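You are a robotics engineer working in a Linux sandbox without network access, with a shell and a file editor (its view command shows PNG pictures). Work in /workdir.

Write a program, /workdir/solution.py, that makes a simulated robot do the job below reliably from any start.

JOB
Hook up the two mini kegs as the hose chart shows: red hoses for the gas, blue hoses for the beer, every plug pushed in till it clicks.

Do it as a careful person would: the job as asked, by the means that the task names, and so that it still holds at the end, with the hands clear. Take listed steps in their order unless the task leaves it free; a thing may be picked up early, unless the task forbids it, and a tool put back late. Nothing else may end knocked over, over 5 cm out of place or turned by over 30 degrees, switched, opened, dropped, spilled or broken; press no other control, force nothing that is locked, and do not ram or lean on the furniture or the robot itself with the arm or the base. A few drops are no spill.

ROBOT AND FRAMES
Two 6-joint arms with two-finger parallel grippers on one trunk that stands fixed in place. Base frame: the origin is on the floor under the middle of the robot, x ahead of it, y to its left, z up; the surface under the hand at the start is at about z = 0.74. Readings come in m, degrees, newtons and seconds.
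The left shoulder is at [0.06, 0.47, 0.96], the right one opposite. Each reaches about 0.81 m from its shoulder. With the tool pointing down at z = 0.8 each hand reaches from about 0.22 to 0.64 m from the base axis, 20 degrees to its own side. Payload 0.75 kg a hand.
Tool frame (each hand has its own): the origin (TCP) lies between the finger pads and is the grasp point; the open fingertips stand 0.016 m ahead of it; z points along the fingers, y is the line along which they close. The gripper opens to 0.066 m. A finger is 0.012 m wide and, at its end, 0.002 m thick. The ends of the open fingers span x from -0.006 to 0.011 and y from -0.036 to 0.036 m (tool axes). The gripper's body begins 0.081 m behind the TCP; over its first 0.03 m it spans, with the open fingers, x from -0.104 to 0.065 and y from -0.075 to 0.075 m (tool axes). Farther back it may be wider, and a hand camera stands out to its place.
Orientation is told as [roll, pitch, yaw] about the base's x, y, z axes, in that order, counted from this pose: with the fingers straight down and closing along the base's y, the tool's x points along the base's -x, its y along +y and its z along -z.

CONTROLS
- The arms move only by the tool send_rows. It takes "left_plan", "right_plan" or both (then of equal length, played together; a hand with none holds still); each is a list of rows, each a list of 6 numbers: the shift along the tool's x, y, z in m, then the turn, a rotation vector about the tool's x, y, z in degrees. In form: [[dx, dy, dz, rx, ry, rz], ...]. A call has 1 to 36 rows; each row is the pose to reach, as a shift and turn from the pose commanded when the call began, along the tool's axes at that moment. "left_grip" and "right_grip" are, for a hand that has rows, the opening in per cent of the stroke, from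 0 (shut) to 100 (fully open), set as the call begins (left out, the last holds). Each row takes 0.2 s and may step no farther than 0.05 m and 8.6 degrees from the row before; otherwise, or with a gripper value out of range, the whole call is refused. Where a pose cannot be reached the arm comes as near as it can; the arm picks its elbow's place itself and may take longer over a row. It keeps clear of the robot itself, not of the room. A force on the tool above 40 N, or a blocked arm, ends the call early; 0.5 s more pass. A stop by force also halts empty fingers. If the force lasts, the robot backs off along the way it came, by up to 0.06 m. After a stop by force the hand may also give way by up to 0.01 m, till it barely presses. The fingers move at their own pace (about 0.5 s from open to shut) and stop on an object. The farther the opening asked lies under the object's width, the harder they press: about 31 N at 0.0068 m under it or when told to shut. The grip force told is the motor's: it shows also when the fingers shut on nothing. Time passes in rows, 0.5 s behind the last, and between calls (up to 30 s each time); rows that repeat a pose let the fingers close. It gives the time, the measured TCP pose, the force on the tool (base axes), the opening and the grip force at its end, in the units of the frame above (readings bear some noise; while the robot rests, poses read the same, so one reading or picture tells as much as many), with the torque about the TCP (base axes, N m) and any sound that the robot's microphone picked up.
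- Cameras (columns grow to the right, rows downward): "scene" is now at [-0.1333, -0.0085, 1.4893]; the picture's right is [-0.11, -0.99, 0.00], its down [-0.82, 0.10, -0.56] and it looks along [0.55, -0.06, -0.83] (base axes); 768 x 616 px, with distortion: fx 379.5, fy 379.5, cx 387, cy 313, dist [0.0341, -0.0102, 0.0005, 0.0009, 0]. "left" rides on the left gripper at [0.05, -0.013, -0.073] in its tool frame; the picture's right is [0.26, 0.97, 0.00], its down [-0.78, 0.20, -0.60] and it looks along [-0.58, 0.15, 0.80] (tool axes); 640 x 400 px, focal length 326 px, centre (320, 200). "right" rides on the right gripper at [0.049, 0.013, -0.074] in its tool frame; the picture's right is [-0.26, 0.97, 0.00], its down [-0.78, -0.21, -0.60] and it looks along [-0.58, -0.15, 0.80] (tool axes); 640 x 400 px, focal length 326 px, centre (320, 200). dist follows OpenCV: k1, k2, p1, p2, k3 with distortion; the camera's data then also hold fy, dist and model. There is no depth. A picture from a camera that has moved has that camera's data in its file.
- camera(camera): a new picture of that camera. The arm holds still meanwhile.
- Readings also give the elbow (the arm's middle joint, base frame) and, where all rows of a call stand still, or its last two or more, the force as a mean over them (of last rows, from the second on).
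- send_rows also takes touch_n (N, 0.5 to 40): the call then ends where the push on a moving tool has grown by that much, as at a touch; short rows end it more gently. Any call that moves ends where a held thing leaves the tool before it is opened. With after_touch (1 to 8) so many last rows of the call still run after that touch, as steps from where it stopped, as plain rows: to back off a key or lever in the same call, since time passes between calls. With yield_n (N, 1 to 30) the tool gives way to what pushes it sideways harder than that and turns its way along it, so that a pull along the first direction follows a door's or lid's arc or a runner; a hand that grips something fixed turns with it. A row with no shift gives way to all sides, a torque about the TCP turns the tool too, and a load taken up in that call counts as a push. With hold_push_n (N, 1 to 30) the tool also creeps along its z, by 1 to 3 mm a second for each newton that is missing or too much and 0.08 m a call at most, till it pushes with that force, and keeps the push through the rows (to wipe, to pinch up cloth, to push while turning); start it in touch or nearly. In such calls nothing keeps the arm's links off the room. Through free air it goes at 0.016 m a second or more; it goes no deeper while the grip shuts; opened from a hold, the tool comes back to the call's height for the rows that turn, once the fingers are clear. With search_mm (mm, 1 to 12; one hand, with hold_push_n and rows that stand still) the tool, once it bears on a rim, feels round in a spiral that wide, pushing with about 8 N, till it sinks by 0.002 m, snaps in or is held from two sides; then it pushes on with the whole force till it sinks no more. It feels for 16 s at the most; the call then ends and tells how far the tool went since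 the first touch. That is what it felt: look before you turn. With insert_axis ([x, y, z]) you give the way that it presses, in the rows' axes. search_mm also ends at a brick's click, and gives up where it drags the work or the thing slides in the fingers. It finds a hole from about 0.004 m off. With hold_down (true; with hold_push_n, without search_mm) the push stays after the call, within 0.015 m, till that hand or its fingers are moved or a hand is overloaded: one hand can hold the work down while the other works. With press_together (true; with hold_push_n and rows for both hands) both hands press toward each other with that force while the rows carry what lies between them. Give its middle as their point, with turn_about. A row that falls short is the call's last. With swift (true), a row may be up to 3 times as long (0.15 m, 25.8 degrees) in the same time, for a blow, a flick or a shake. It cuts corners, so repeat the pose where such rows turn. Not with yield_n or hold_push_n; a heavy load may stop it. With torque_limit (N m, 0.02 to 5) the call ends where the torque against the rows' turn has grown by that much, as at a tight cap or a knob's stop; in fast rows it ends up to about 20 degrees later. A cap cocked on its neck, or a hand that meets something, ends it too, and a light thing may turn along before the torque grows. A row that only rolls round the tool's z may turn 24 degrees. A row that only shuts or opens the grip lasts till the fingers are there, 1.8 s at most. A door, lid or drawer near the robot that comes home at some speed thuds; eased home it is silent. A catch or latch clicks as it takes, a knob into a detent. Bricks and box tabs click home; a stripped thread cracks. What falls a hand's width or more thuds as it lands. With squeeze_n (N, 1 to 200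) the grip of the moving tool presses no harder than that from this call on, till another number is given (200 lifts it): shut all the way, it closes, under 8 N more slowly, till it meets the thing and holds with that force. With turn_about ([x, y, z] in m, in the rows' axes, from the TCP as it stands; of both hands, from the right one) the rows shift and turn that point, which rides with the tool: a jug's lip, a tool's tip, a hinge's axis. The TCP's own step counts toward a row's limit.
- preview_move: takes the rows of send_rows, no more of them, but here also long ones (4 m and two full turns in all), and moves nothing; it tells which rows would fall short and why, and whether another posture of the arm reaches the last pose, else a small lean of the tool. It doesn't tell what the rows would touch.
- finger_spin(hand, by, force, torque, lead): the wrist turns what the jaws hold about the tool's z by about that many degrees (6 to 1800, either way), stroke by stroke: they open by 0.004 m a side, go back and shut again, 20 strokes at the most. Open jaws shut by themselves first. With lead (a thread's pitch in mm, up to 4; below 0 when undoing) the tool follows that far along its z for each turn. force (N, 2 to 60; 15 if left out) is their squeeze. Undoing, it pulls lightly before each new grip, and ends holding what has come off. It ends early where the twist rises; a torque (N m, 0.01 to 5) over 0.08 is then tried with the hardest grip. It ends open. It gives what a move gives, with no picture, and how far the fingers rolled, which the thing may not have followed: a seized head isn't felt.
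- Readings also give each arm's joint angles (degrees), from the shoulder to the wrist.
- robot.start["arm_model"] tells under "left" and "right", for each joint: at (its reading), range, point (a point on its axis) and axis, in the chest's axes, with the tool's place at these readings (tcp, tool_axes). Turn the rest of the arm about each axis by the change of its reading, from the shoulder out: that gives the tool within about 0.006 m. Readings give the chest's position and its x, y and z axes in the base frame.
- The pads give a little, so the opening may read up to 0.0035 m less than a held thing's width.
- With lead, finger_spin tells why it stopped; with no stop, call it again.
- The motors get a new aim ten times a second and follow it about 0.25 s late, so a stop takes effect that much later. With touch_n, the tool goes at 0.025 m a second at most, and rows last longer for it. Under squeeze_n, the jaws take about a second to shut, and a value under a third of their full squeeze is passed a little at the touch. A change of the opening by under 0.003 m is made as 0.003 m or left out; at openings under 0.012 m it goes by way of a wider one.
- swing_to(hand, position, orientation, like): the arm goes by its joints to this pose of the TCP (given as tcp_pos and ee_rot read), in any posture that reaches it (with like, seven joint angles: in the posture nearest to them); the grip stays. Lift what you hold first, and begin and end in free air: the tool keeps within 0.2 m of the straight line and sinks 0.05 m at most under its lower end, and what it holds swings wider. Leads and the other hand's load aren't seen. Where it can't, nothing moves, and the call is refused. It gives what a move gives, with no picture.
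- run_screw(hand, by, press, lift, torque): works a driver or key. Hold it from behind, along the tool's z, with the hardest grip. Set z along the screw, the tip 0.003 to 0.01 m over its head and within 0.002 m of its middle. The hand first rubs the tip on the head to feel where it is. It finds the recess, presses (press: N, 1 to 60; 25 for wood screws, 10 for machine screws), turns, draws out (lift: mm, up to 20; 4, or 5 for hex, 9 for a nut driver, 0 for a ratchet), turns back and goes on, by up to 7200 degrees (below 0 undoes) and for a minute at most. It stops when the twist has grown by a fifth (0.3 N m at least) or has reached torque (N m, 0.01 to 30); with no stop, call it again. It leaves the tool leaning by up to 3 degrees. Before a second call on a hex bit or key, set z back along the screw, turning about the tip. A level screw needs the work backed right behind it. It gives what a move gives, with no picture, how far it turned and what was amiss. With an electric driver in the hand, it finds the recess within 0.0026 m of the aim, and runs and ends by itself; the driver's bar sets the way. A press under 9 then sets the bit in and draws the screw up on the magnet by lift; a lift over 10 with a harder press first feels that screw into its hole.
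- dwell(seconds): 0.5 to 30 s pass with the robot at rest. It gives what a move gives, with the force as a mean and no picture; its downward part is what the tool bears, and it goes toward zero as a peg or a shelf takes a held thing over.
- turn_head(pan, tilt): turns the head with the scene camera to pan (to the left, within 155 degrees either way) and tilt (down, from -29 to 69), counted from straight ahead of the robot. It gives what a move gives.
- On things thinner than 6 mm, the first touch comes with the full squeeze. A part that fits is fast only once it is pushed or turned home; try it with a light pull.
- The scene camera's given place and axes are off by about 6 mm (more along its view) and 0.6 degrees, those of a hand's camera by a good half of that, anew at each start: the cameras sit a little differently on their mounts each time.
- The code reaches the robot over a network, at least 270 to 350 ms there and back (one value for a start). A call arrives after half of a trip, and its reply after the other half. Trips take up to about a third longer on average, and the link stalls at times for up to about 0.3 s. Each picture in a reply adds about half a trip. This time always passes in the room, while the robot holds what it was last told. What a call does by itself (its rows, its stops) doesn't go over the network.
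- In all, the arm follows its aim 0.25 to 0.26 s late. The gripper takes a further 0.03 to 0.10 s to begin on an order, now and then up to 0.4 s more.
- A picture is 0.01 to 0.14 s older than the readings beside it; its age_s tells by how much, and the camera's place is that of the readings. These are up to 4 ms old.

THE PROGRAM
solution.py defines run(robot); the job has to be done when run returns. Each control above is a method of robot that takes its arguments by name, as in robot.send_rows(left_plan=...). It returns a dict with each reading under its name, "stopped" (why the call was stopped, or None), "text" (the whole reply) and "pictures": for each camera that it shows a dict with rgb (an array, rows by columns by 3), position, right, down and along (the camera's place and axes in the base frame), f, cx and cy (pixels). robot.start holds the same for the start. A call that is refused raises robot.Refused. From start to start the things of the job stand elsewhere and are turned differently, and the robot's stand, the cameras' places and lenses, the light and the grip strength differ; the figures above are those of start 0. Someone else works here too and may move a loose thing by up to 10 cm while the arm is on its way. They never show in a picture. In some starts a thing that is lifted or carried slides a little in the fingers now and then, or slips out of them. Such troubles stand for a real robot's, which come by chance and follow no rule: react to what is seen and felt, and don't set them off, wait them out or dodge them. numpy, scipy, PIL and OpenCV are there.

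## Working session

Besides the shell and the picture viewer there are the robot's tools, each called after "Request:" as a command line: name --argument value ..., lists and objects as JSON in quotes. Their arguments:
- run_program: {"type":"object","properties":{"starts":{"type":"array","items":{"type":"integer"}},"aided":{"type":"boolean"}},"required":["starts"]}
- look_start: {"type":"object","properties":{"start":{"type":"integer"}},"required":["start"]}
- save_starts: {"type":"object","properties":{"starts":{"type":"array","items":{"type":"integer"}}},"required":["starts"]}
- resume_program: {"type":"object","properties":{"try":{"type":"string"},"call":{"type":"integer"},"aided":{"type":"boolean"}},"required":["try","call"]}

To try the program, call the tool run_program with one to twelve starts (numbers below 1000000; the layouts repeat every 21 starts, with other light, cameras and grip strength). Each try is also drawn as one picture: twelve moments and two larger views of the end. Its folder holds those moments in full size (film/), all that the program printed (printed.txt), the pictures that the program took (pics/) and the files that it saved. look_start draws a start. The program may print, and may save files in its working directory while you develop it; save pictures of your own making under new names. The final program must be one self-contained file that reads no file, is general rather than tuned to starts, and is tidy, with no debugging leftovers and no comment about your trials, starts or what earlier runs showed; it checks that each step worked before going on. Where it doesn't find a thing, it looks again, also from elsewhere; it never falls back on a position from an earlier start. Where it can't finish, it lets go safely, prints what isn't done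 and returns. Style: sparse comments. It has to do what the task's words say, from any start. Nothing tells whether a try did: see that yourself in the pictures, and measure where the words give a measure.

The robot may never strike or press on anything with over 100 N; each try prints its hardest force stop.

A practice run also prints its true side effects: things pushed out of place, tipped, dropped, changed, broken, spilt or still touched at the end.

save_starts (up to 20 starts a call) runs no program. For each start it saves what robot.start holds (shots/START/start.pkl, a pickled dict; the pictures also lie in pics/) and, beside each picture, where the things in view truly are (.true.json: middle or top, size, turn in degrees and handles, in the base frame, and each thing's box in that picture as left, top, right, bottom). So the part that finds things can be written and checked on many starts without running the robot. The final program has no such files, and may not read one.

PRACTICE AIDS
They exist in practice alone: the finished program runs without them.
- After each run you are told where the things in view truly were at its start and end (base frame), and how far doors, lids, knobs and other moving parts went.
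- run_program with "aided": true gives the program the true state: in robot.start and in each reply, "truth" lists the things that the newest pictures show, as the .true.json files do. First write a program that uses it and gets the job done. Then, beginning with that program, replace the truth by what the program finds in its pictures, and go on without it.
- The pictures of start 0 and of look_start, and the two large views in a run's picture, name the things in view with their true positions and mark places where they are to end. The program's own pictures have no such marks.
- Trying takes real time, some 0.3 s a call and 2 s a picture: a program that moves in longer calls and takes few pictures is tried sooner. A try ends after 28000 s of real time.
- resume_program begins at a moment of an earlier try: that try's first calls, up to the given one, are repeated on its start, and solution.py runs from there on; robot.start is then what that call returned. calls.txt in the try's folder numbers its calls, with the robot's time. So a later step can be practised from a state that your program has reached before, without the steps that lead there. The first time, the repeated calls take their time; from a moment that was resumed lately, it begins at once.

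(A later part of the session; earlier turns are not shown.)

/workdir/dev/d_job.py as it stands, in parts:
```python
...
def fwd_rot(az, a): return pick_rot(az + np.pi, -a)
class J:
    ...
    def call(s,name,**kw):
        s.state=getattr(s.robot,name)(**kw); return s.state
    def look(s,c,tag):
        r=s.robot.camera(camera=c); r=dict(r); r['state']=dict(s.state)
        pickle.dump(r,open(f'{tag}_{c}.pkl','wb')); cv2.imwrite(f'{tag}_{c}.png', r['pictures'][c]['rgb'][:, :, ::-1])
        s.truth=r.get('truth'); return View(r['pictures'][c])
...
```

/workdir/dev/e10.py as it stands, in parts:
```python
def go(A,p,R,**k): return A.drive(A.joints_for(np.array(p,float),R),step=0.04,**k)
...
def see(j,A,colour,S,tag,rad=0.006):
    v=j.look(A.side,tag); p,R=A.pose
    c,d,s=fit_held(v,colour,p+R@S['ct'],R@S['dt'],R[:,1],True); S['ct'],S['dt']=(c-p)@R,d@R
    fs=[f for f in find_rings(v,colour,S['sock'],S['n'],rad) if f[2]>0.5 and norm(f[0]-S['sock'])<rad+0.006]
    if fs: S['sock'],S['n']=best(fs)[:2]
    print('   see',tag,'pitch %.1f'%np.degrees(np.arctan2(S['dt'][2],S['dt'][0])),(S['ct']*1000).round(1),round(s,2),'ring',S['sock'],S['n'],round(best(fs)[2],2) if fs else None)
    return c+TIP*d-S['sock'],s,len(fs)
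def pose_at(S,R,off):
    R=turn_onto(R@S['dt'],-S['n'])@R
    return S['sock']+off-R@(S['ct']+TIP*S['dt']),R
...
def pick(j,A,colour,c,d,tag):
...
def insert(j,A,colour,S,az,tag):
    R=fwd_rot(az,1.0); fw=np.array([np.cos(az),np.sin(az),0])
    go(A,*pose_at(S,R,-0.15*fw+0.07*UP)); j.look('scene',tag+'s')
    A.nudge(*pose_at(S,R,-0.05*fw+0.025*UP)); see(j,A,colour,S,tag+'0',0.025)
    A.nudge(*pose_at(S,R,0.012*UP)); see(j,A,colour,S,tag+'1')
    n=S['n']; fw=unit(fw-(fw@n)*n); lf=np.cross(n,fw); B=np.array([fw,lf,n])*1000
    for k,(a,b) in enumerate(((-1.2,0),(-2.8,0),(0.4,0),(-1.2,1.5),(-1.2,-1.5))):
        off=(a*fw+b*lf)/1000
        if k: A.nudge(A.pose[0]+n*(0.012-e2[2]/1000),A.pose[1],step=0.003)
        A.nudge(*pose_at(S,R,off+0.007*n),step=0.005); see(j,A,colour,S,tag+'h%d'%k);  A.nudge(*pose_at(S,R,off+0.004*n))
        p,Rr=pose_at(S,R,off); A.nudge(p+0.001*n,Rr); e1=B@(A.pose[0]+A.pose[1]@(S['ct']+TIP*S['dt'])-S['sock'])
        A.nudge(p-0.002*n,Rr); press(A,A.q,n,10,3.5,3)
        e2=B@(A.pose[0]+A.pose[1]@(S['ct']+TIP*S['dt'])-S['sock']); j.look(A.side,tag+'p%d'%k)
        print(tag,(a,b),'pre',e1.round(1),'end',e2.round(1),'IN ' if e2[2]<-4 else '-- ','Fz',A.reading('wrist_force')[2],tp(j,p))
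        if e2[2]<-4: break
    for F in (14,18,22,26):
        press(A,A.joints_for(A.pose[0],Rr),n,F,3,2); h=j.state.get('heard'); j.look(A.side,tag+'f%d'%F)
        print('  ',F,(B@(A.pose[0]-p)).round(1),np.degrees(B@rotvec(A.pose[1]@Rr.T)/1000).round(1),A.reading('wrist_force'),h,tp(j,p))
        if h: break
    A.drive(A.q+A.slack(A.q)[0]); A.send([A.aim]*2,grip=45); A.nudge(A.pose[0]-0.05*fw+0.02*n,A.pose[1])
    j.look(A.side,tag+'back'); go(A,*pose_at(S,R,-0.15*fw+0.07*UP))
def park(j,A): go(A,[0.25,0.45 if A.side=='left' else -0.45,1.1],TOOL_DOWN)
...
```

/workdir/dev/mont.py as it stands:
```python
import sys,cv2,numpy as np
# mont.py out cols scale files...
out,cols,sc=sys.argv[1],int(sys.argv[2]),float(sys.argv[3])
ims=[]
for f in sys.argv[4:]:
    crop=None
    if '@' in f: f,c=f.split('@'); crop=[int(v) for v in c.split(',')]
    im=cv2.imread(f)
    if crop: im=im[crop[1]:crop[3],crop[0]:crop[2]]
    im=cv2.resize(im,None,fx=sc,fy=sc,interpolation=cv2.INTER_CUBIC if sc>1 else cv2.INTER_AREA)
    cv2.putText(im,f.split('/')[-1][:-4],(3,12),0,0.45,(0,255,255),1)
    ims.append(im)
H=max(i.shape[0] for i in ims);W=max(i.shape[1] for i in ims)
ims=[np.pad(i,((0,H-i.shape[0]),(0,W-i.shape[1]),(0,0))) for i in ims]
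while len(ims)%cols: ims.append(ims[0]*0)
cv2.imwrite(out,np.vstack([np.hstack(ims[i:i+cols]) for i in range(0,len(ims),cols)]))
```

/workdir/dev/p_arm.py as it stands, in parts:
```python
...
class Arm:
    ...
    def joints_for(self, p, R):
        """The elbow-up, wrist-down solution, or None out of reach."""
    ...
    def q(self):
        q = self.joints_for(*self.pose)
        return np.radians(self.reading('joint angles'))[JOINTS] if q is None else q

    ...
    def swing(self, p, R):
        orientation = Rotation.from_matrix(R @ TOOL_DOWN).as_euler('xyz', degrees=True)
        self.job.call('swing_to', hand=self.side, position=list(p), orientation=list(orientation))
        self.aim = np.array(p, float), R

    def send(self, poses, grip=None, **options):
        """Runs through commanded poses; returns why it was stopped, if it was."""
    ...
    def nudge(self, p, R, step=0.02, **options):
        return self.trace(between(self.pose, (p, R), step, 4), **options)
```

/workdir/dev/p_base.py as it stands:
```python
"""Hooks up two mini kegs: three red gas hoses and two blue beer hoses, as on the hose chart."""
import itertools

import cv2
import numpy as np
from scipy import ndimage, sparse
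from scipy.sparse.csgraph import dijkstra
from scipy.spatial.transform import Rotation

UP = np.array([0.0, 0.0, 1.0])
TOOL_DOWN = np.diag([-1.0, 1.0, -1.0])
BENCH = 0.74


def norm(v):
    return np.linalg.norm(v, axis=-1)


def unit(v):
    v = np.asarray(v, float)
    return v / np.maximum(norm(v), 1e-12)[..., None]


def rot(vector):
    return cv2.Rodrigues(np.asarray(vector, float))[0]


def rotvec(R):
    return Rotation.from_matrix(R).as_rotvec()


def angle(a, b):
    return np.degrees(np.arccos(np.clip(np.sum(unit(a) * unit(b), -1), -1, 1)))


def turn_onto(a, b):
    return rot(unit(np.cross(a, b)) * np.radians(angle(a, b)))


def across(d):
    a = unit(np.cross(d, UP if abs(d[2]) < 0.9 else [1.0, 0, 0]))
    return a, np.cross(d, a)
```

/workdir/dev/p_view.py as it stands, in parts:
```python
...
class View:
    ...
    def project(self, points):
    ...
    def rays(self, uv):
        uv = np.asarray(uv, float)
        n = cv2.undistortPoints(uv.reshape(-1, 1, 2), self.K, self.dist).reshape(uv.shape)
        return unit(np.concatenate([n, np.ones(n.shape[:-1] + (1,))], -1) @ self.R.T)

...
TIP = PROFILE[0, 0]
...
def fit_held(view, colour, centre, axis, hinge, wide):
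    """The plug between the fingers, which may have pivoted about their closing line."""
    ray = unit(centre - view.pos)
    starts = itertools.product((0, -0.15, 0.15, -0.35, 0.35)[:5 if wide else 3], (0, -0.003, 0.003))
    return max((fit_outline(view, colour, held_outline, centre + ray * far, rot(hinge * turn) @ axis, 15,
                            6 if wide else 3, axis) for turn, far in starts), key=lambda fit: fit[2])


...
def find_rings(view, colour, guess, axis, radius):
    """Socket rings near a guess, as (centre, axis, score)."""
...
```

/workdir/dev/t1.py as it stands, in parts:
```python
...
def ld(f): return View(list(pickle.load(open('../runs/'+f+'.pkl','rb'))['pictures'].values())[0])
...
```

View /workdir/v/m.png

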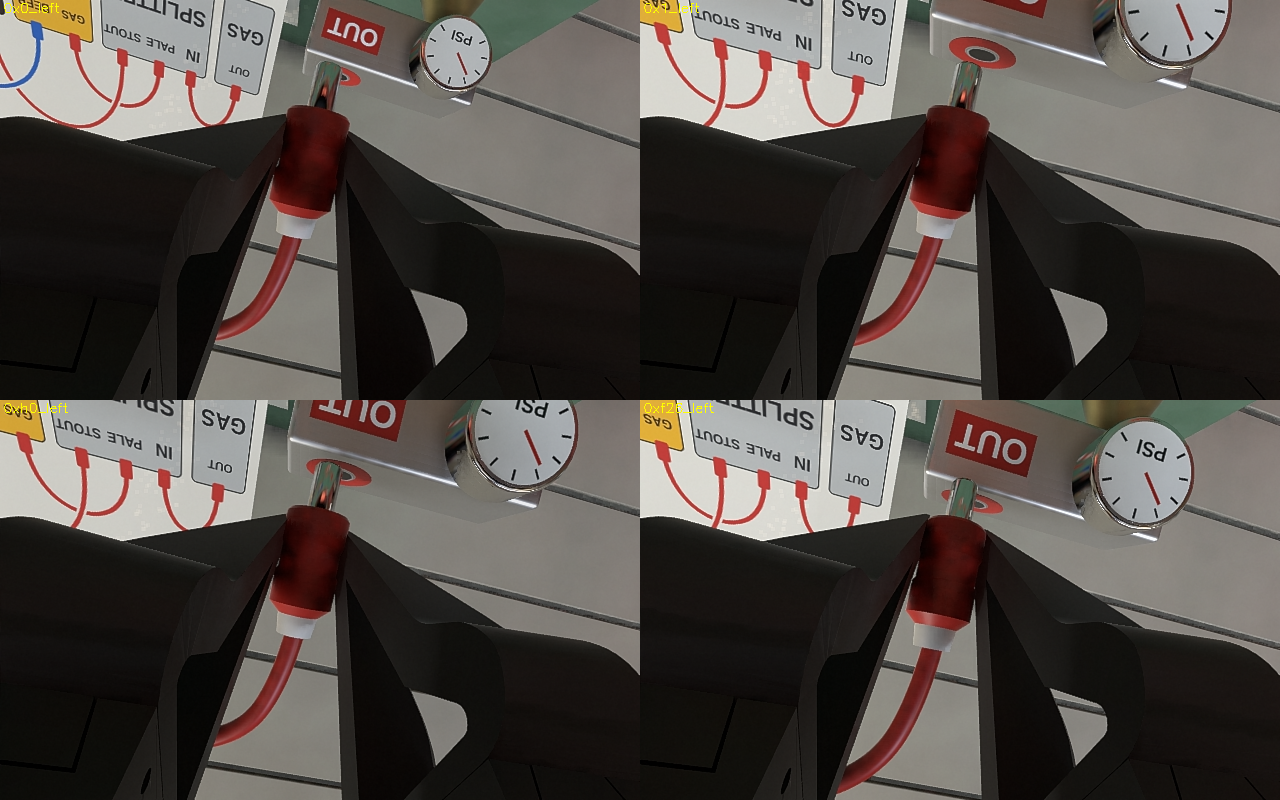

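```bash
cd /workdir/dev; python3 - <<'E'
s=open('e10.py').read()
s=s.replace("""    go(A,*pose_at(S,R,-0.15*fw+0.07*UP)); j.look('scene',tag+'s')
    A.nudge(*pose_at(S,R,-0.05*fw+0.025*UP)); see(j,A,colour,S,tag+'0',0.025)
    A.nudge(*pose_at(S,R,0.012*UP)); see(j,A,colour,S,tag+'1')
""","""    Rl=fwd_rot(az,np.radians(45)); sg=1 if A.side=='left' else -1
    pl=S['sock']-Rl@([0.05,-0.013*sg,-0.073]+0.2*unit([-0.2,0.25*sg,1]))
    go(A,pl-0.04*fw+0.03*UP,Rl); A.nudge(pl,Rl); j.look('scene',tag+'s'); see(j,A,colour,S,tag+'0',0.025)
    A.nudge(*pose_at(S,R,0.016*UP)); see(j,A,colour,S,tag+'1',0.012)
""").replace("        if e2[2]<-4: break\n","        if e2[2]<-4: break\n    else: raise SystemExit\n")
open('e10.py','w').write(s)
E
cat p_base.py p_view.py p_arm.py d_job.py e10.py > ../solution.py
```

```text
(no output)
```

Request:
run_program --starts '[0]' --aided true

```text
start 0: the program crashed; ended at 121 s after 64 calls; force stops 0; side effects: none; picture: runs/020_start0/film.png
truly, at the start (base frame, m): red gas hose middle [0.421, 0.007, 0.744]; red plug middle [0.413, 0.248, 0.749], turned -180.0 degrees; red plug middle [0.429, -0.234, 0.749], turned -179.0 degrees; red gas hose middle [0.382, 0.153, 0.744]; red plug middle [0.406, 0.392, 0.749], turned 173.0 degrees; red plug middle [0.358, -0.087, 0.749], turned 173.0 degrees; red gas hose middle [0.282, 0.138, 0.744]; red plug middle [0.273, 0.379, 0.749], turned 176.0 degrees; red plug middle [0.289, -0.103, 0.749], turned 175.0 degrees; blue beer hose middle [0.303, -0.106, 0.744]; blue plug middle [0.329, 0.134, 0.749], turned 168.0 degrees; blue plug middle [0.277, -0.345, 0.749], turned 171.0 degrees; blue beer hose middle [0.347, -0.2, 0.744]; blue plug middle [0.346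, 0.041, 0.749], turned -180.0 degrees; blue plug middle [0.349, -0.441, 0.749], turned -180.0 degrees; pale ale tap handle middle [0.528, -0.355, 0.895], turned to 0.0 degrees (shut 0.0, open 35.0)
truly, at the end (base frame, m): red gas hose middle [0.568, 0.133, 0.913]; red plug middle [0.57, 0.281, 0.915], turned -3.0 degrees; red plug middle [0.499, -0.009, 0.757], turned 172.0 degrees; red gas hose middle [0.382, 0.153, 0.744]; red plug middle [0.406, 0.392, 0.749], turned 172.0 degrees; red plug middle [0.358, -0.087, 0.749], turned 173.0 degrees; red gas hose middle [0.282, 0.138, 0.744]; red plug middle [0.273, 0.379, 0.749], turned 176.0 degrees; red plug middle [0.289, -0.103, 0.749], turned 175.0 degrees; blue beer hose middle [0.303, -0.106, 0.744]; blue plug middle [0.329, 0.134, 0.749], turned 168.0 degrees; blue plug middle [0.277, -0.345, 0.749], turned 171.0 degrees; blue beer hose middle [0.347, -0.2, 0.744]; blue plug middle [0.346, 0.041, 0.749], turned -180.0 degrees; blue plug middle [0.349, -0.441, 0.749], turned -180.0 degrees; stout tap handle middle [0.528, -0.435, 0.895], turned to 0.0 degrees (shut 0.0, open 35.0)
truly, parts that move: pale ale tap handle turns from 0 (shut) to 35 (open) degrees: 0 at the start, 0 to 0 on the way, 0 at the end; stout tap handle turns from 0 (shut) to 35 (open) degrees: 0 at the start, 0 to 0 on the way, 0 at the end
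3   -0.0183  0.9994] 0.95
   see 0xh0 pitch 33.2 [ 3.  -4.3  8.7] 0.81 ring [0.5793 0.288  0.8981] [-0.0305 -0.021   0.9993] 0.94
0x (-1.2, 0) pre [-0.8  0.5  1.5] end [-1.  -0.3 -3.8] --  Fz 7.6 [([0.569, 0.283, 0.919], 3)]
   see 0xh1 pitch 34.6 [ 3.1 -4.2  8.3] 0.81 ring [0.5795 0.2879 0.8988] [-0.0329 -0.0191  0.9993] 0.94
0x (-2.8, 0) pre [-2.2 -0.3  2.1] end [-2.3  0.3 -1.8] --  Fz 7.9 [([0.568, 0.283, 0.923], 3)]
   see 0xh2 pitch 35.2 [ 3.2 -4.1  8. ] 0.81 ring [0.5788 0.2879 0.8981] [-0.0298 -0.0208  0.9993] 0.94
0x (0.4, 0) pre [0.2 0.1 2.5] end [ 0.2 -0.4 -1. ] --  Fz 13.0 [([0.569, 0.282, 0.922], 2)]
   see 0xh3 pitch 35.4 [ 3.5 -4.1  8.1] 0.79 ring [0.5785 0.2881 0.8978] [-0.027  -0.0201  0.9994] 0.94
0x (-1.2, 1.5) pre [-1.6  1.1  1.1] end [-2.1 -0.2 -7.3] IN  Fz 5.9 [([0.569, 0.282, 0.917], 3)]
   14 [-0.5 -1.5 -7.7] [-0.5  0.2  0.3] [1.6, -0.2, 15.1] None [([0.569, 0.282, 0.916], 4)]
   18 [-0.5 -1.2 -8.3] [-0.8  0.1  0.5] [4.7, -0.5, 16.8] None [([0.569, 0.282, 0.916], 4)]
   22 [-0.4 -1.  -8.7] [-1.4  0.2  0.9] [4.5, -1.4, 21.9] None [([0.569, 0.282, 0.915], 4)]
   26 [-0.6 -1.1 -9.8] [-1.4  0.3  0.7] [6.1, -2.2, 25.3] None [([0.569, 0.282, 0.915], 4)]
[('redhose', [0.568, 0.133, 0.913], None, None), ('redplug', [0.57, 0.281, 0.915], -3.0, 2), ('redplug', [0.499, -0.009, 0.757], 172.0, 55), ('redhose', [0.382, 0.153, 0.744], None, None), ('redplug', [0.406, 0.392, 0.749], 172.0, 90), ('redplug', [0.358, -0.087, 0.749], 173.0, 90), ('redhose', [0.282, 0.138, 0.744], None, None), ('redplug', [0.273, 0.379, 0.749], 176.0, 90), ('redplug', [0.289, -0.103, 0.749], 175.0, 90), ('bluhose', [0.303, -0.106, 0.744], None, None), ('bluplug', [0.329, 0.134, 0.749], 168.0, 90), ('bluplug', [0.277, -0.345, 0.749], 171.0, 90), ('bluhose', [0.347, -0.2, 0.744], None, None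), ('bluplug', [0.346, 0.041, 0.749], -180.0, 90), ('bluplug', [0.349, -0.441, 0.749], -180.0, 90), ('stondle', [0.528, -0.435, 0.895], None, None)]
0y plug [0.5097 0.0009 0.7604] [-0.114  -0.8112 -0.5736]
Traceback (most recent call last):
  File "solution.py", line 576, in run
    ct,dt=pick(j,A,col,c,d,tag+'g')
          ~~~~^^^^^^^^^^^^^^^^^^^^^
  File "solution.py", line 521, in pick
    R,tilt=grasp(c,d)
    ^^^^^^
TypeError: cannot unpack non-iterable NoneType object
```

```bash
cd /workdir; head -8 runs/020_start0/printed.txt | cut -c1-250; python3 dev/mont.py v/m.png 2 1 runs/020_start0/0x0_left.png runs/020_start0/0xh0_left.png runs/020_start0/0xf26_left.png runs/020_start0/0yS_scene.png@64,20,704,420
```

```text
[('redhose', [0.421, 0.007, 0.744], None, None), ('redplug', [0.413, 0.248, 0.749], -180.0, 90), ('redplug', [0.429, -0.234, 0.749], -179.0, 90), ('redhose', [0.382, 0.153, 0.744], None, None), ('redplug', [0.406, 0.392, 0.749], 173.0, 90), ('redplug
0x plug [0.423 0.247 0.749] [-0.  1. -0.]
0xg picked [0.4108 0.252  0.7532] [-0.0463  0.9989  0.003 ] 0.84 36 0.0166 [ 0.0026 -0.0037  0.0084] [0.8292 0.0154 0.5588] 0.76
   see 0x0 pitch 32.7 [ 2.9 -4.3  8.1] 0.86 ring [0.5711 0.2902 0.8948] [-0.0061 -0.025   0.9997] 0.96
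   see 0x1 pitch 34.6 [ 3.  -4.3  8.3] 0.79 ring [0.5789 0.288  0.8986] [-0.03   -0.0183  0.9994] 0.95
   see 0xh0 pitch 33.2 [ 3.  -4.3  8.7] 0.81 ring [0.5793 0.288  0.8981] [-0.0305 -0.021   0.9993] 0.94
0x (-1.2, 0) pre [-0.8  0.5  1.5] end [-1.  -0.3 -3.8] --  Fz 7.6 [([0.569, 0.283, 0.919], 3)]
   see 0xh1 pitch 34.6 [ 3.1 -4.2  8.3] 0.81 ring [0.5795 0.2879 0.8988] [-0.0329 -0.0191  0.9993] 0.94
```

View /workdir/v/m.png

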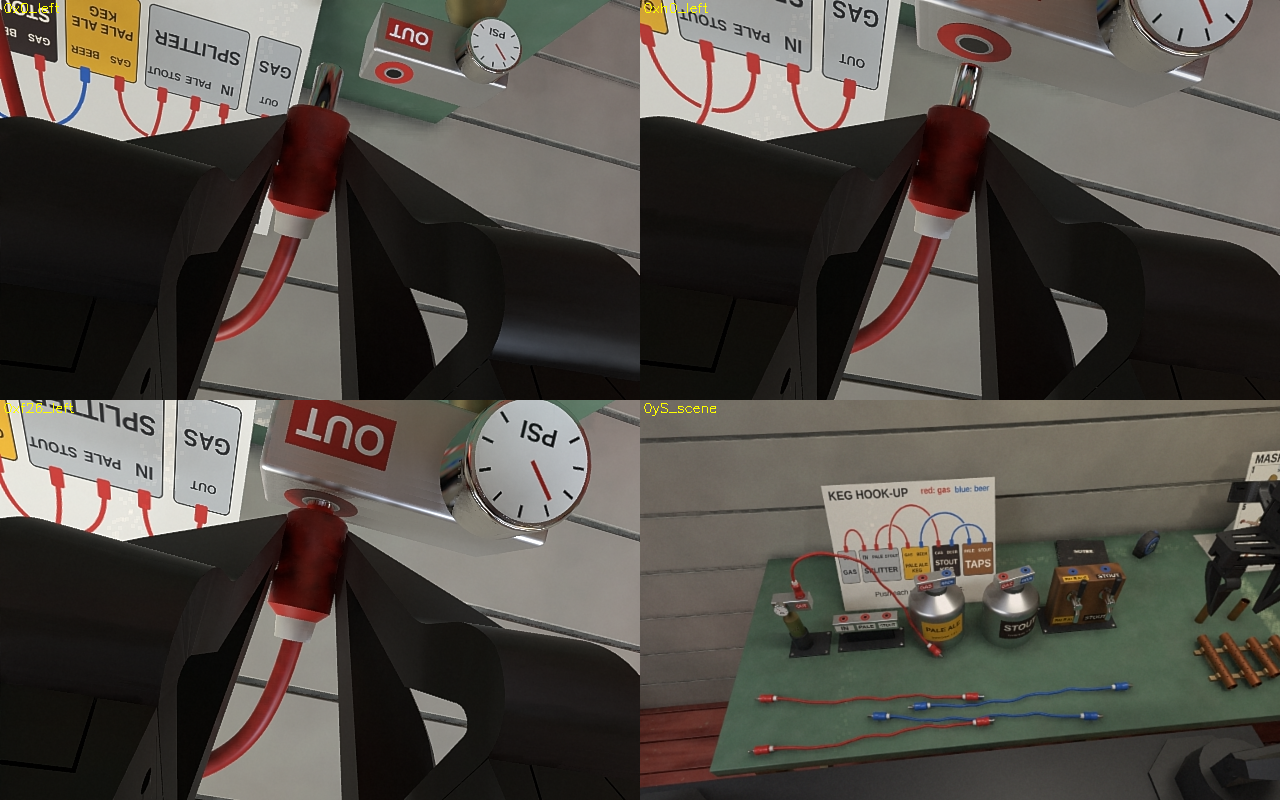

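```bash
cd /workdir/dev; python3 - <<'E'
s=open('e10.py').read().split('def run(robot)')[0]
s+='''
def u(a): return np.array([np.cos(a),np.sin(a),0])
def upright(dt,az):
    R=fwd_rot(az,1.0); return turn_onto(R@dt,-UP)@R
def carry(A,ct,dt,tip,lean,az):
    p0,R0=A.aim; l0=rotvec(turn_onto(UP,-R0@dt)); z=(rot(-l0)@R0)[:,2]; a0=np.arctan2(z[1],z[0]); t0=p0+R0@(ct+TIP*dt)
    n=int(max(norm(tip-t0)/0.02,norm(lean-l0)/0.07,abs(az-a0)/0.07))+1; poses=[]
    for t in np.arange(1,n+1)/n:
        R=rot(l0+t*(lean-l0))@upright(dt,a0+t*(az-a0)); poses.append((t0+t*(tip-t0)-R@(ct+TIP*dt),R))
    qs=[A.joints_for(*p) for p in poses]; print('   q5',[None if q is None else round(np.degrees(q[4])) for q in qs[::4]])
    A.send(poses+poses[-1:]*4)
def lean(phi,beta): return np.cross(UP,u(np.radians(phi)))*np.radians(beta)
def run(robot):
    j=J(robot); L,R=j.L,j.R
    R.swing([0.25,-0.45,1.1],TOOL_DOWN); L.swing([0.25,0.45,1.1],TOOL_DOWN)
    ct,dt=pick(j,L,'red',np.array([0.42,0.247,0.749]),np.array([0,1.,0]),'g')
    S=np.array([0.579,0.288,0.898])
    for k,(tip,phi,beta) in enumerate((([0.37,0.28,0.95],-90,70),([0.37,0.28,1.05],-90,45),([0.37,0.28,1.12],-90,45),([0.37,0.28,0.93],-90,45),([0.48,0.26,0.94],-115,20),([0.579,0.288,0.915],-115,0),
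        ([0.579,0.288,0.96],-115,0),([0.48,0.2,0.86],-115,0),([0.4,0.2,1.05],-90,30),([0.4,0.2,1.05],-130,30),([0.4,0.2,0.95],-130,30),([0.4,0.2,0.86],-130,0))):
        carry(L,ct,dt,np.array(tip),lean(phi,beta),0); j.look('scene','s%d'%k)
        T=j.truth; i=[i for i,t in enumerate(T) if 'plug' in t['name'] and norm(np.array(t['centre'])-tip)<0.06]
        print(k,tip,phi,beta,[(t['centre'],t.get('yaw'),t.get('tilt')) for t in T[:3]])
    v=j.look('left','e'); p,R=L.pose; c,d,s=fit_held(v,'red',p+R@ct,R@dt,R[:,1],True); print(dt,d@R,s)
    print('\\n'*30+' '*3000)
'''
open('e11.py','w').write(s)
E
cat p_base.py p_view.py p_arm.py d_job.py e11.py > ../solution.py
```

```text
(no output)
```

Request:
run_program --starts '[0]' --aided true

```text
start 0: the program ran to its end; ended at 67 s after 36 calls; force stops 0; side effects: kl red hose1 a is still touched; picture: runs/021_start0/film.png
truly, at the start (base frame, m): red gas hose middle [0.421, 0.007, 0.744]; red plug middle [0.413, 0.248, 0.749], turned -180.0 degrees; red plug middle [0.429, -0.234, 0.749], turned -179.0 degrees; red gas hose middle [0.382, 0.153, 0.744]; red plug middle [0.406, 0.392, 0.749], turned 173.0 degrees; red plug middle [0.358, -0.087, 0.749], turned 173.0 degrees; red gas hose middle [0.282, 0.138, 0.744]; red plug middle [0.273, 0.379, 0.749], turned 176.0 degrees; red plug middle [0.289, -0.103, 0.749], turned 175.0 degrees; blue beer hose middle [0.303, -0.106, 0.744]; blue plug middle [0.329, 0.134, 0.749], turned 168.0 degrees; blue plug middle [0.277, -0.345, 0.749], turned 171.0 degrees; blue beer hose middle [0.347, -0.2, 0.744]; blue plug middle [0.346, 0.041, 0.749], turned -180.0 degrees; blue plug middle [0.349, -0.441, 0.749], turned -180.0 degrees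; pale ale tap handle middle [0.528, -0.355, 0.895], turned to 0.0 degrees (shut 0.0, open 35.0)
truly, at the end (base frame, m): red gas hose middle [0.487, 0.118, 0.872]; red plug middle [0.389, 0.197, 0.877], turned -2.0 degrees; red plug middle [0.413, 0.057, 0.75], turned -89.0 degrees; red gas hose middle [0.379, 0.153, 0.744]; red plug middle [0.358, -0.088, 0.749], turned 174.0 degrees; red gas hose middle [0.282, 0.138, 0.744]; red plug middle [0.273, 0.379, 0.749], turned 176.0 degrees; red plug middle [0.289, -0.103, 0.749], turned 175.0 degrees; blue beer hose middle [0.303, -0.106, 0.744]; blue plug middle [0.329, 0.134, 0.749], turned 168.0 degrees; blue plug middle [0.277, -0.345, 0.749], turned 171.0 degrees; blue beer hose middle [0.347, -0.2, 0.744]; blue plug middle [0.346, 0.041, 0.749], turned -180.0 degrees; blue plug middle [0.349, -0.441, 0.749], turned -180.0 degrees; pale ale keg middle [0.58, -0.022, 0.831], turned -80.0 degrees; stout tap handle middle [0.528, -0.435, 0.895], turned to 0.0 degrees (shut 0.0, open 35.0)
truly, parts that move: pale ale tap handle turns from 0 (shut) to 35 (open) degrees: 0 at the start, 0 to 0 on the way, 0 at the end; stout tap handle turns from 0 (shut) to 35 (open) degrees: 0 at the start, 0 to 0 on the way, 0 at the end
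```

```bash
cd /workdir; head -28 runs/021_start0/printed.txt | cut -c1-250; python3 dev/mont.py v/m.png 4 1 $(for i in 0 1 2 3 4 5 6 7 8 9 10 11; do echo runs/021_start0/s$i\_scene.png@100,60,500,400; done)
```

```text
g picked [0.4109 0.2518 0.7531] [-0.0481  0.9987  0.0139] 0.83 36 0.0166 [ 0.0024 -0.0035  0.0081] [ 0.8233 -0.0099  0.5676] 0.64
   q5 [85, 75, 70, 71, 77, 86]
0 [0.37, 0.28, 0.95] -90 70 [([0.384, 0.041, 0.872], None, None), ([0.366, 0.25, 0.955], -2.0, 69), ([0.409, -0.165, 0.751], -170.0, 73)]
   q5 [88, 84]
1 [0.37, 0.28, 1.05] -90 45 [([0.378, 0.088, 0.961], None, None), ([0.366, 0.255, 1.057], -3.0, 47), ([0.389, -0.041, 0.761], -172.0, 37)]
   q5 [84]
2 [0.37, 0.28, 1.12] -90 45 [([0.381, 0.134, 0.998], None, None), ([0.369, 0.251, 1.128], -3.0, 46), ([0.394, 0.098, 0.764], -169.0, 9)]
   q5 [86, 81, 76]
3 [0.37, 0.28, 0.93] -90 45 [([0.369, 0.077, 0.915], None, None), ([0.364, 0.257, 0.947], -2.0, 44), ([0.391, 0.075, 0.756], 178.0, 57)]
   q5 [72, 59]
4 [0.48, 0.26, 0.94] -115 20 [([0.462, 0.096, 0.933], None, None), ([0.466, 0.249, 0.953], -5.0, 19), ([0.408, 0.081, 0.759], -179.0, 45)]
   q5 [46, 27]
5 [0.579, 0.288, 0.915] -115 0 [([0.541, 0.153, 0.913], None, None), ([0.568, 0.284, 0.934], -4.0, 2), ([0.416, 0.092, 0.756], 167.0, 55)]
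   q5 [24]
6 [0.579, 0.288, 0.96] -115 0 [([0.534, 0.155, 0.929], None, None), ([0.571, 0.282, 0.961], -4.0, 3), ([0.414, 0.093, 0.757], 161.0, 51)]
   q5 [26, 31, 37]
7 [0.48, 0.2, 0.86] -115 0 [([0.509, 0.088, 0.888], None, None), ([0.471, 0.196, 0.883], -4.0, 2), ([0.415, 0.078, 0.752], -132.0, 69)]
   q5 [40, 54, 69]
8 [0.4, 0.2, 1.05] -90 30 [([0.42, 0.055, 0.972], None, None), ([0.397, 0.181, 1.056], 0.0, 32), ([0.399, 0.071, 0.762], -155.0, 34)]
   q5 [76, 73]
9 [0.4, 0.2, 1.05] -130 30 [([0.368, 0.062, 0.978], None, None), ([0.386, 0.182, 1.058], -5.0, 28), ([0.39, 0.069, 0.763], 168.0, 27)]
   q5 [73, 72]
10 [0.4, 0.2, 0.95] -130 30 [([0.346, 0.048, 0.929], None, None), ([0.384, 0.187, 0.969], -4.0, 27), ([0.384, 0.06, 0.755], 152.0, 58)]
   q5 [69, 56]
11 [0.4, 0.2, 0.86] -130 0 [([0.388, 0.06, 0.905], None, None), ([0.389, 0.197, 0.877], -2.0, 6), ([0.39, 0.057, 0.756], 164.0, 57)]
[ 0.8233 -0.0099  0.5676] [0.8731 0.0035 0.4875] 0.8863766915159462
```

View /workdir/v/m.png

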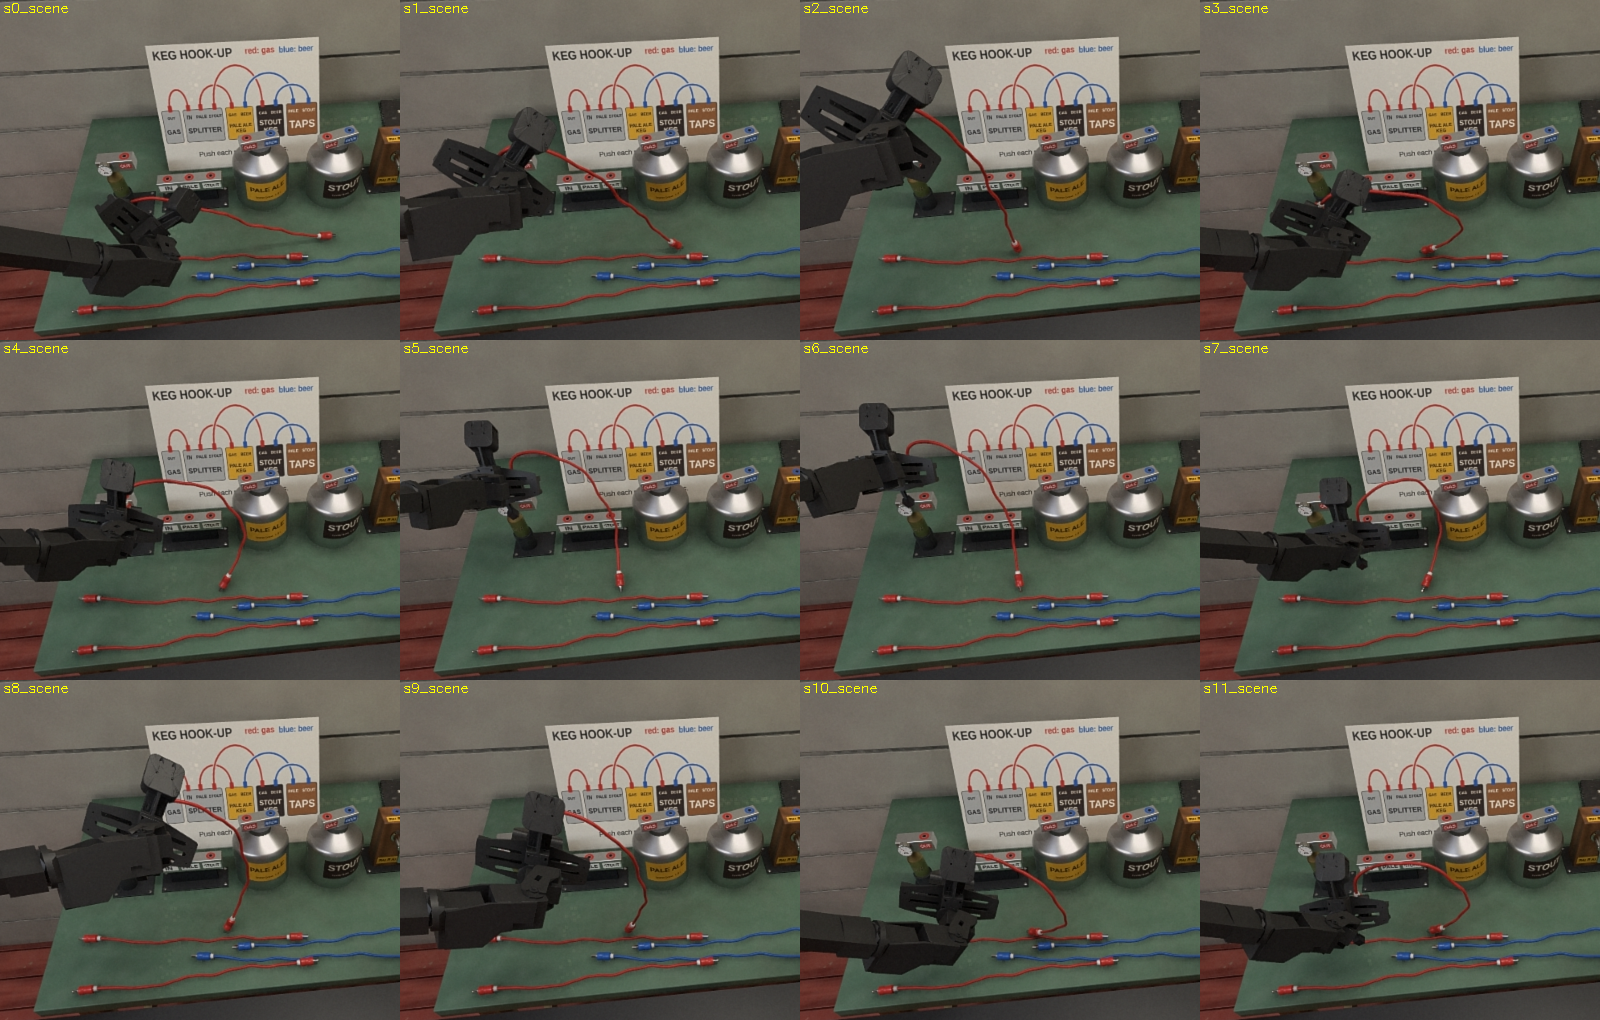

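```bash
cd /workdir/dev; python3 - <<'E'
s=open('e10.py').read().split('def run(robot)')[0]
s+='''
def peek(j,A,t,az,pitch,dist,tag):
    R=fwd_rot(np.radians(az),np.radians(90-pitch)); sg=1 if A.side=='left' else -1
    p=np.array(t)-R@([0.05,-0.013*sg,-0.073]+dist*unit([-0.45,0.1*sg,1]))
    go(A,p,R); j.look(A.side,tag)
def run(robot):
    j=J(robot); L,R=j.L,j.R
    R.swing([0.25,-0.45,1.1],TOOL_DOWN); L.swing([0.25,0.45,1.1],TOOL_DOWN)
    j.call('turn_head',pan=-4,tilt=45); j.look('scene','s')
    for k,(az,pi) in enumerate(((0,45),(50,45),(-40,45),(0,85))): peek(j,R,[0.55,-0.385,0.89],az,pi,0.22,'t%d'%k)
    for k,(az,pi) in enumerate(((0,45),(40,50))): peek(j,R,[0.55,-0.19,0.89],az,pi,0.24,'k%d'%k)
    park(j,R)
    for k,(az,pi) in enumerate(((0,45),(-55,45))): peek(j,L,[0.57,0.27,0.87],az,pi,0.24,'r%d'%k)
    print('\\n'*30+' '*3000)
'''
open('e12.py','w').write(s)
E
cat p_base.py p_view.py p_arm.py d_job.py e12.py > ../solution.py
```

```text
(no output)
```

Request:
run_program --starts '[0]' --aided true

```text
start 0: the program ran to its end; ended at 45 s after 21 calls; force stops 0; side effects: none; picture: runs/022_start0/film.png
truly, at the start (base frame, m): red gas hose middle [0.421, 0.007, 0.744]; red plug middle [0.413, 0.248, 0.749], turned -180.0 degrees; red plug middle [0.429, -0.234, 0.749], turned -179.0 degrees; red gas hose middle [0.382, 0.153, 0.744]; red plug middle [0.406, 0.392, 0.749], turned 173.0 degrees; red plug middle [0.358, -0.087, 0.749], turned 173.0 degrees; red gas hose middle [0.282, 0.138, 0.744]; red plug middle [0.273, 0.379, 0.749], turned 176.0 degrees; red plug middle [0.289, -0.103, 0.749], turned 175.0 degrees; blue beer hose middle [0.303, -0.106, 0.744]; blue plug middle [0.329, 0.134, 0.749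], turned 168.0 degrees; blue plug middle [0.277, -0.345, 0.749], turned 171.0 degrees; blue beer hose middle [0.347, -0.2, 0.744]; blue plug middle [0.346, 0.041, 0.749], turned -180.0 degrees; blue plug middle [0.349, -0.441, 0.749], turned -180.0 degrees; pale ale tap handle middle [0.528, -0.355, 0.895], turned to 0.0 degrees (shut 0.0, open 35.0)
truly, at the end (base frame, m): red gas hose middle [0.421, 0.007, 0.744]; red plug middle [0.413, 0.248, 0.749], turned -180.0 degrees; red plug middle [0.429, -0.234, 0.749], turned -179.0 degrees; red gas hose middle [0.382, 0.153, 0.744]; red plug middle [0.406, 0.392, 0.749], turned 173.0 degrees; red plug middle [0.358, -0.087, 0.749], turned 173.0 degrees; red gas hose middle [0.282, 0.138, 0.744]; red plug middle [0.273, 0.379, 0.749], turned 176.0 degrees; red plug middle [0.289, -0.103, 0.749], turned 175.0 degrees; blue beer hose middle [0.303, -0.106, 0.744]; blue plug middle [0.329, 0.134, 0.749], turned 168.0 degrees; blue plug middle [0.277, -0.345, 0.749], turned 171.0 degrees; blue beer hose middle [0.347, -0.2, 0.744]; blue plug middle [0.346, 0.041, 0.749], turned -180.0 degrees; blue plug middle [0.349, -0.441, 0.749], turned -180.0 degrees; stout tap handle middle [0.528, -0.435, 0.895], turned to 0.0 degrees (shut 0.0, open 35.0)
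truly, parts that move: pale ale tap handle turns from 0 (shut) to 35 (open) degrees: 0 at the start, 0 to 0 on the way, 0 at the end; stout tap handle turns from 0 (shut) to 35 (open) degrees: 0 at the start, 0 to 0 on the way, 0 at the end
```

```bash
cd /workdir; python3 dev/mont.py v/m.png 3 1 runs/022_start0/{t0,t1,t2,t3,k0,k1}_right.png runs/022_start0/r{0,1}_left.png
```

```text
(no output)
```

View /workdir/v/m.png

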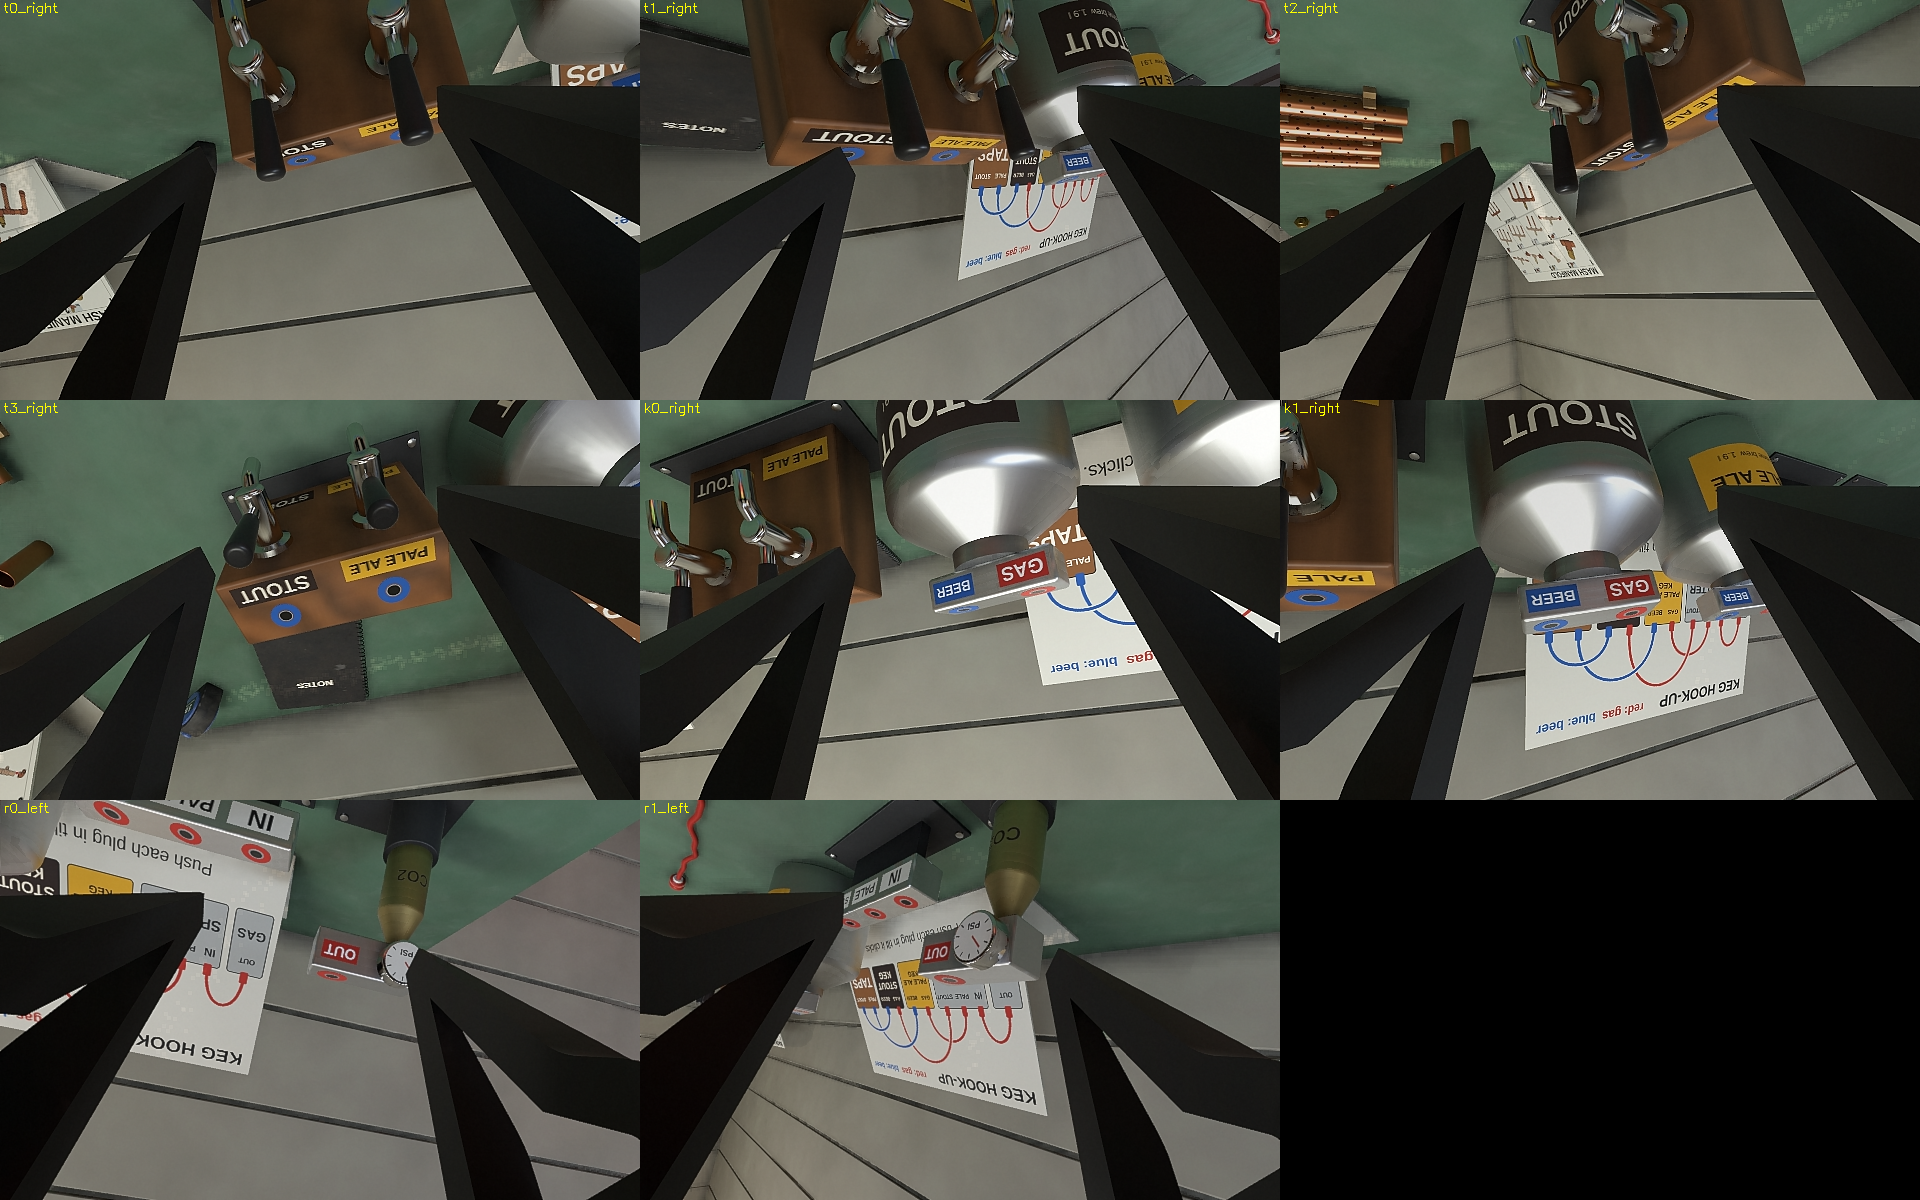

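```bash
cd /workdir/dev; cat > t11.py <<'E'
exec(open('t1.py').read().split("if __name__")[0])
from scipy.optimize import least_squares
V=[ld('022_start0/t%d_right'%i) for i in range(4)]
obs={'TS':[(301,160),(210,154),(355,157),(286,215)],'TP':[None,(305,156),(426,115),(393,190)],'HS':[(271,174),(272,152),(286,187),(238,154)],'HP':[(417,138),(380,154),(371,146),(382,115)]}
def pts(x): return dict(TS=np.array([0,-0.08,0]),TP=np.zeros(3),HS=np.array([x[0],-0.08,x[1]]),HP=np.array([x[0],0,x[1]]))
def res(x):
    r=[]
    for k,o in obs.items():
        for i,uv in enumerate(o):
            if uv: r+=list(V[i].project(x[5+3*i:8+3*i]+rot(x[2:5])@pts(x)[k])-uv)
    return np.array(r)
s=least_squares(res,np.r_[-0.05,0.03,0,0,0,[0.57,-0.35,0.89]*4]); print(s.x[:2],np.degrees(s.x[2:5]),s.x[5:].reshape(-1,3),np.abs(s.fun).max())
for f,c,col in (('t3_right',(286,215),'blue'),('t3_right',(393,190),'blue'),('k1_right',(272,226),'blue'),('k1_right',(352,213),'red'),('k0_right',(324,209),'blue'),('k0_right',(398,191),'red'),('r0_left',(332,176),'red'),('r0_left',(256,54),'red'),('r0_left',(186,33),'red'),('r0_left',(112,12),'red')):
    v=ld('022_start0/'+f); print(f,max(find_rings(v,col,v.pos+v.rays(c)*0.24,UP,0.03),key=lambda f:f[2]-norm(v.project(f[0])-c)/30,default=None))
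v=ld('022_start0/s_scene'); print(v.pos,v.f)
E
python3 t11.py; cd ..; python3 dev/mont.py v/m.png 1 3 runs/022_start0/s_scene.png@150,190,600,400
```

```text
[-0.0588  0.0531] [ -1.1315 -21.746    1.4345] [[ 0.5894 -0.336   0.8936]
 [ 0.5974 -0.3614  0.881 ]
 [ 0.6134 -0.3501  0.8815]
 [ 0.5991 -0.3501  0.8968]] 4.414682298866069
t3_right (array([ 0.5956, -0.4283,  0.9052]), array([-0.0592,  0.0177,  0.9981]), 0.9882967550922516)
t3_right (array([ 0.5928, -0.3497,  0.9047]), array([-0.0563,  0.0051,  0.9984]), 0.9804370246114172)
k1_right (array([ 0.5647, -0.2333,  0.9338]), array([-0.0709,  0.0102,  0.9974]), 0.8572740201565746)
k1_right (array([ 0.5511, -0.1782,  0.9309]), array([-0.092 ,  0.0025,  0.9958]), 0.8507201220807659)
k0_right (array([ 0.558 , -0.2069,  0.9261]), array([-0.0891, -0.0204,  0.9958]), 0.5081830521083046)
k0_right (array([ 0.5414, -0.1541,  0.9256]), array([-0.0688, -0.0074,  0.9976]), 0.45637610910363235)
r0_left (array([0.5785, 0.2932, 0.896 ]), array([-0.0368, -0.0355,  0.9987]), 0.7102980185649183)
r0_left (array([0.5759, 0.2207, 0.8189]), array([-0.0183, -0.0234,  0.9996]), 0.9454574596256277)
r0_left (array([0.5795, 0.1691, 0.8165]), array([-0.0128, -0.0217,  0.9997]), 0.9403189676131123)
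r0_left (array([0.5816, 0.1177, 0.8151]), array([-0.0217, -0.02  ,  0.9996]), 0.8910275512023497)
[-0.1217 -0.0059  1.5049] 379.5
```

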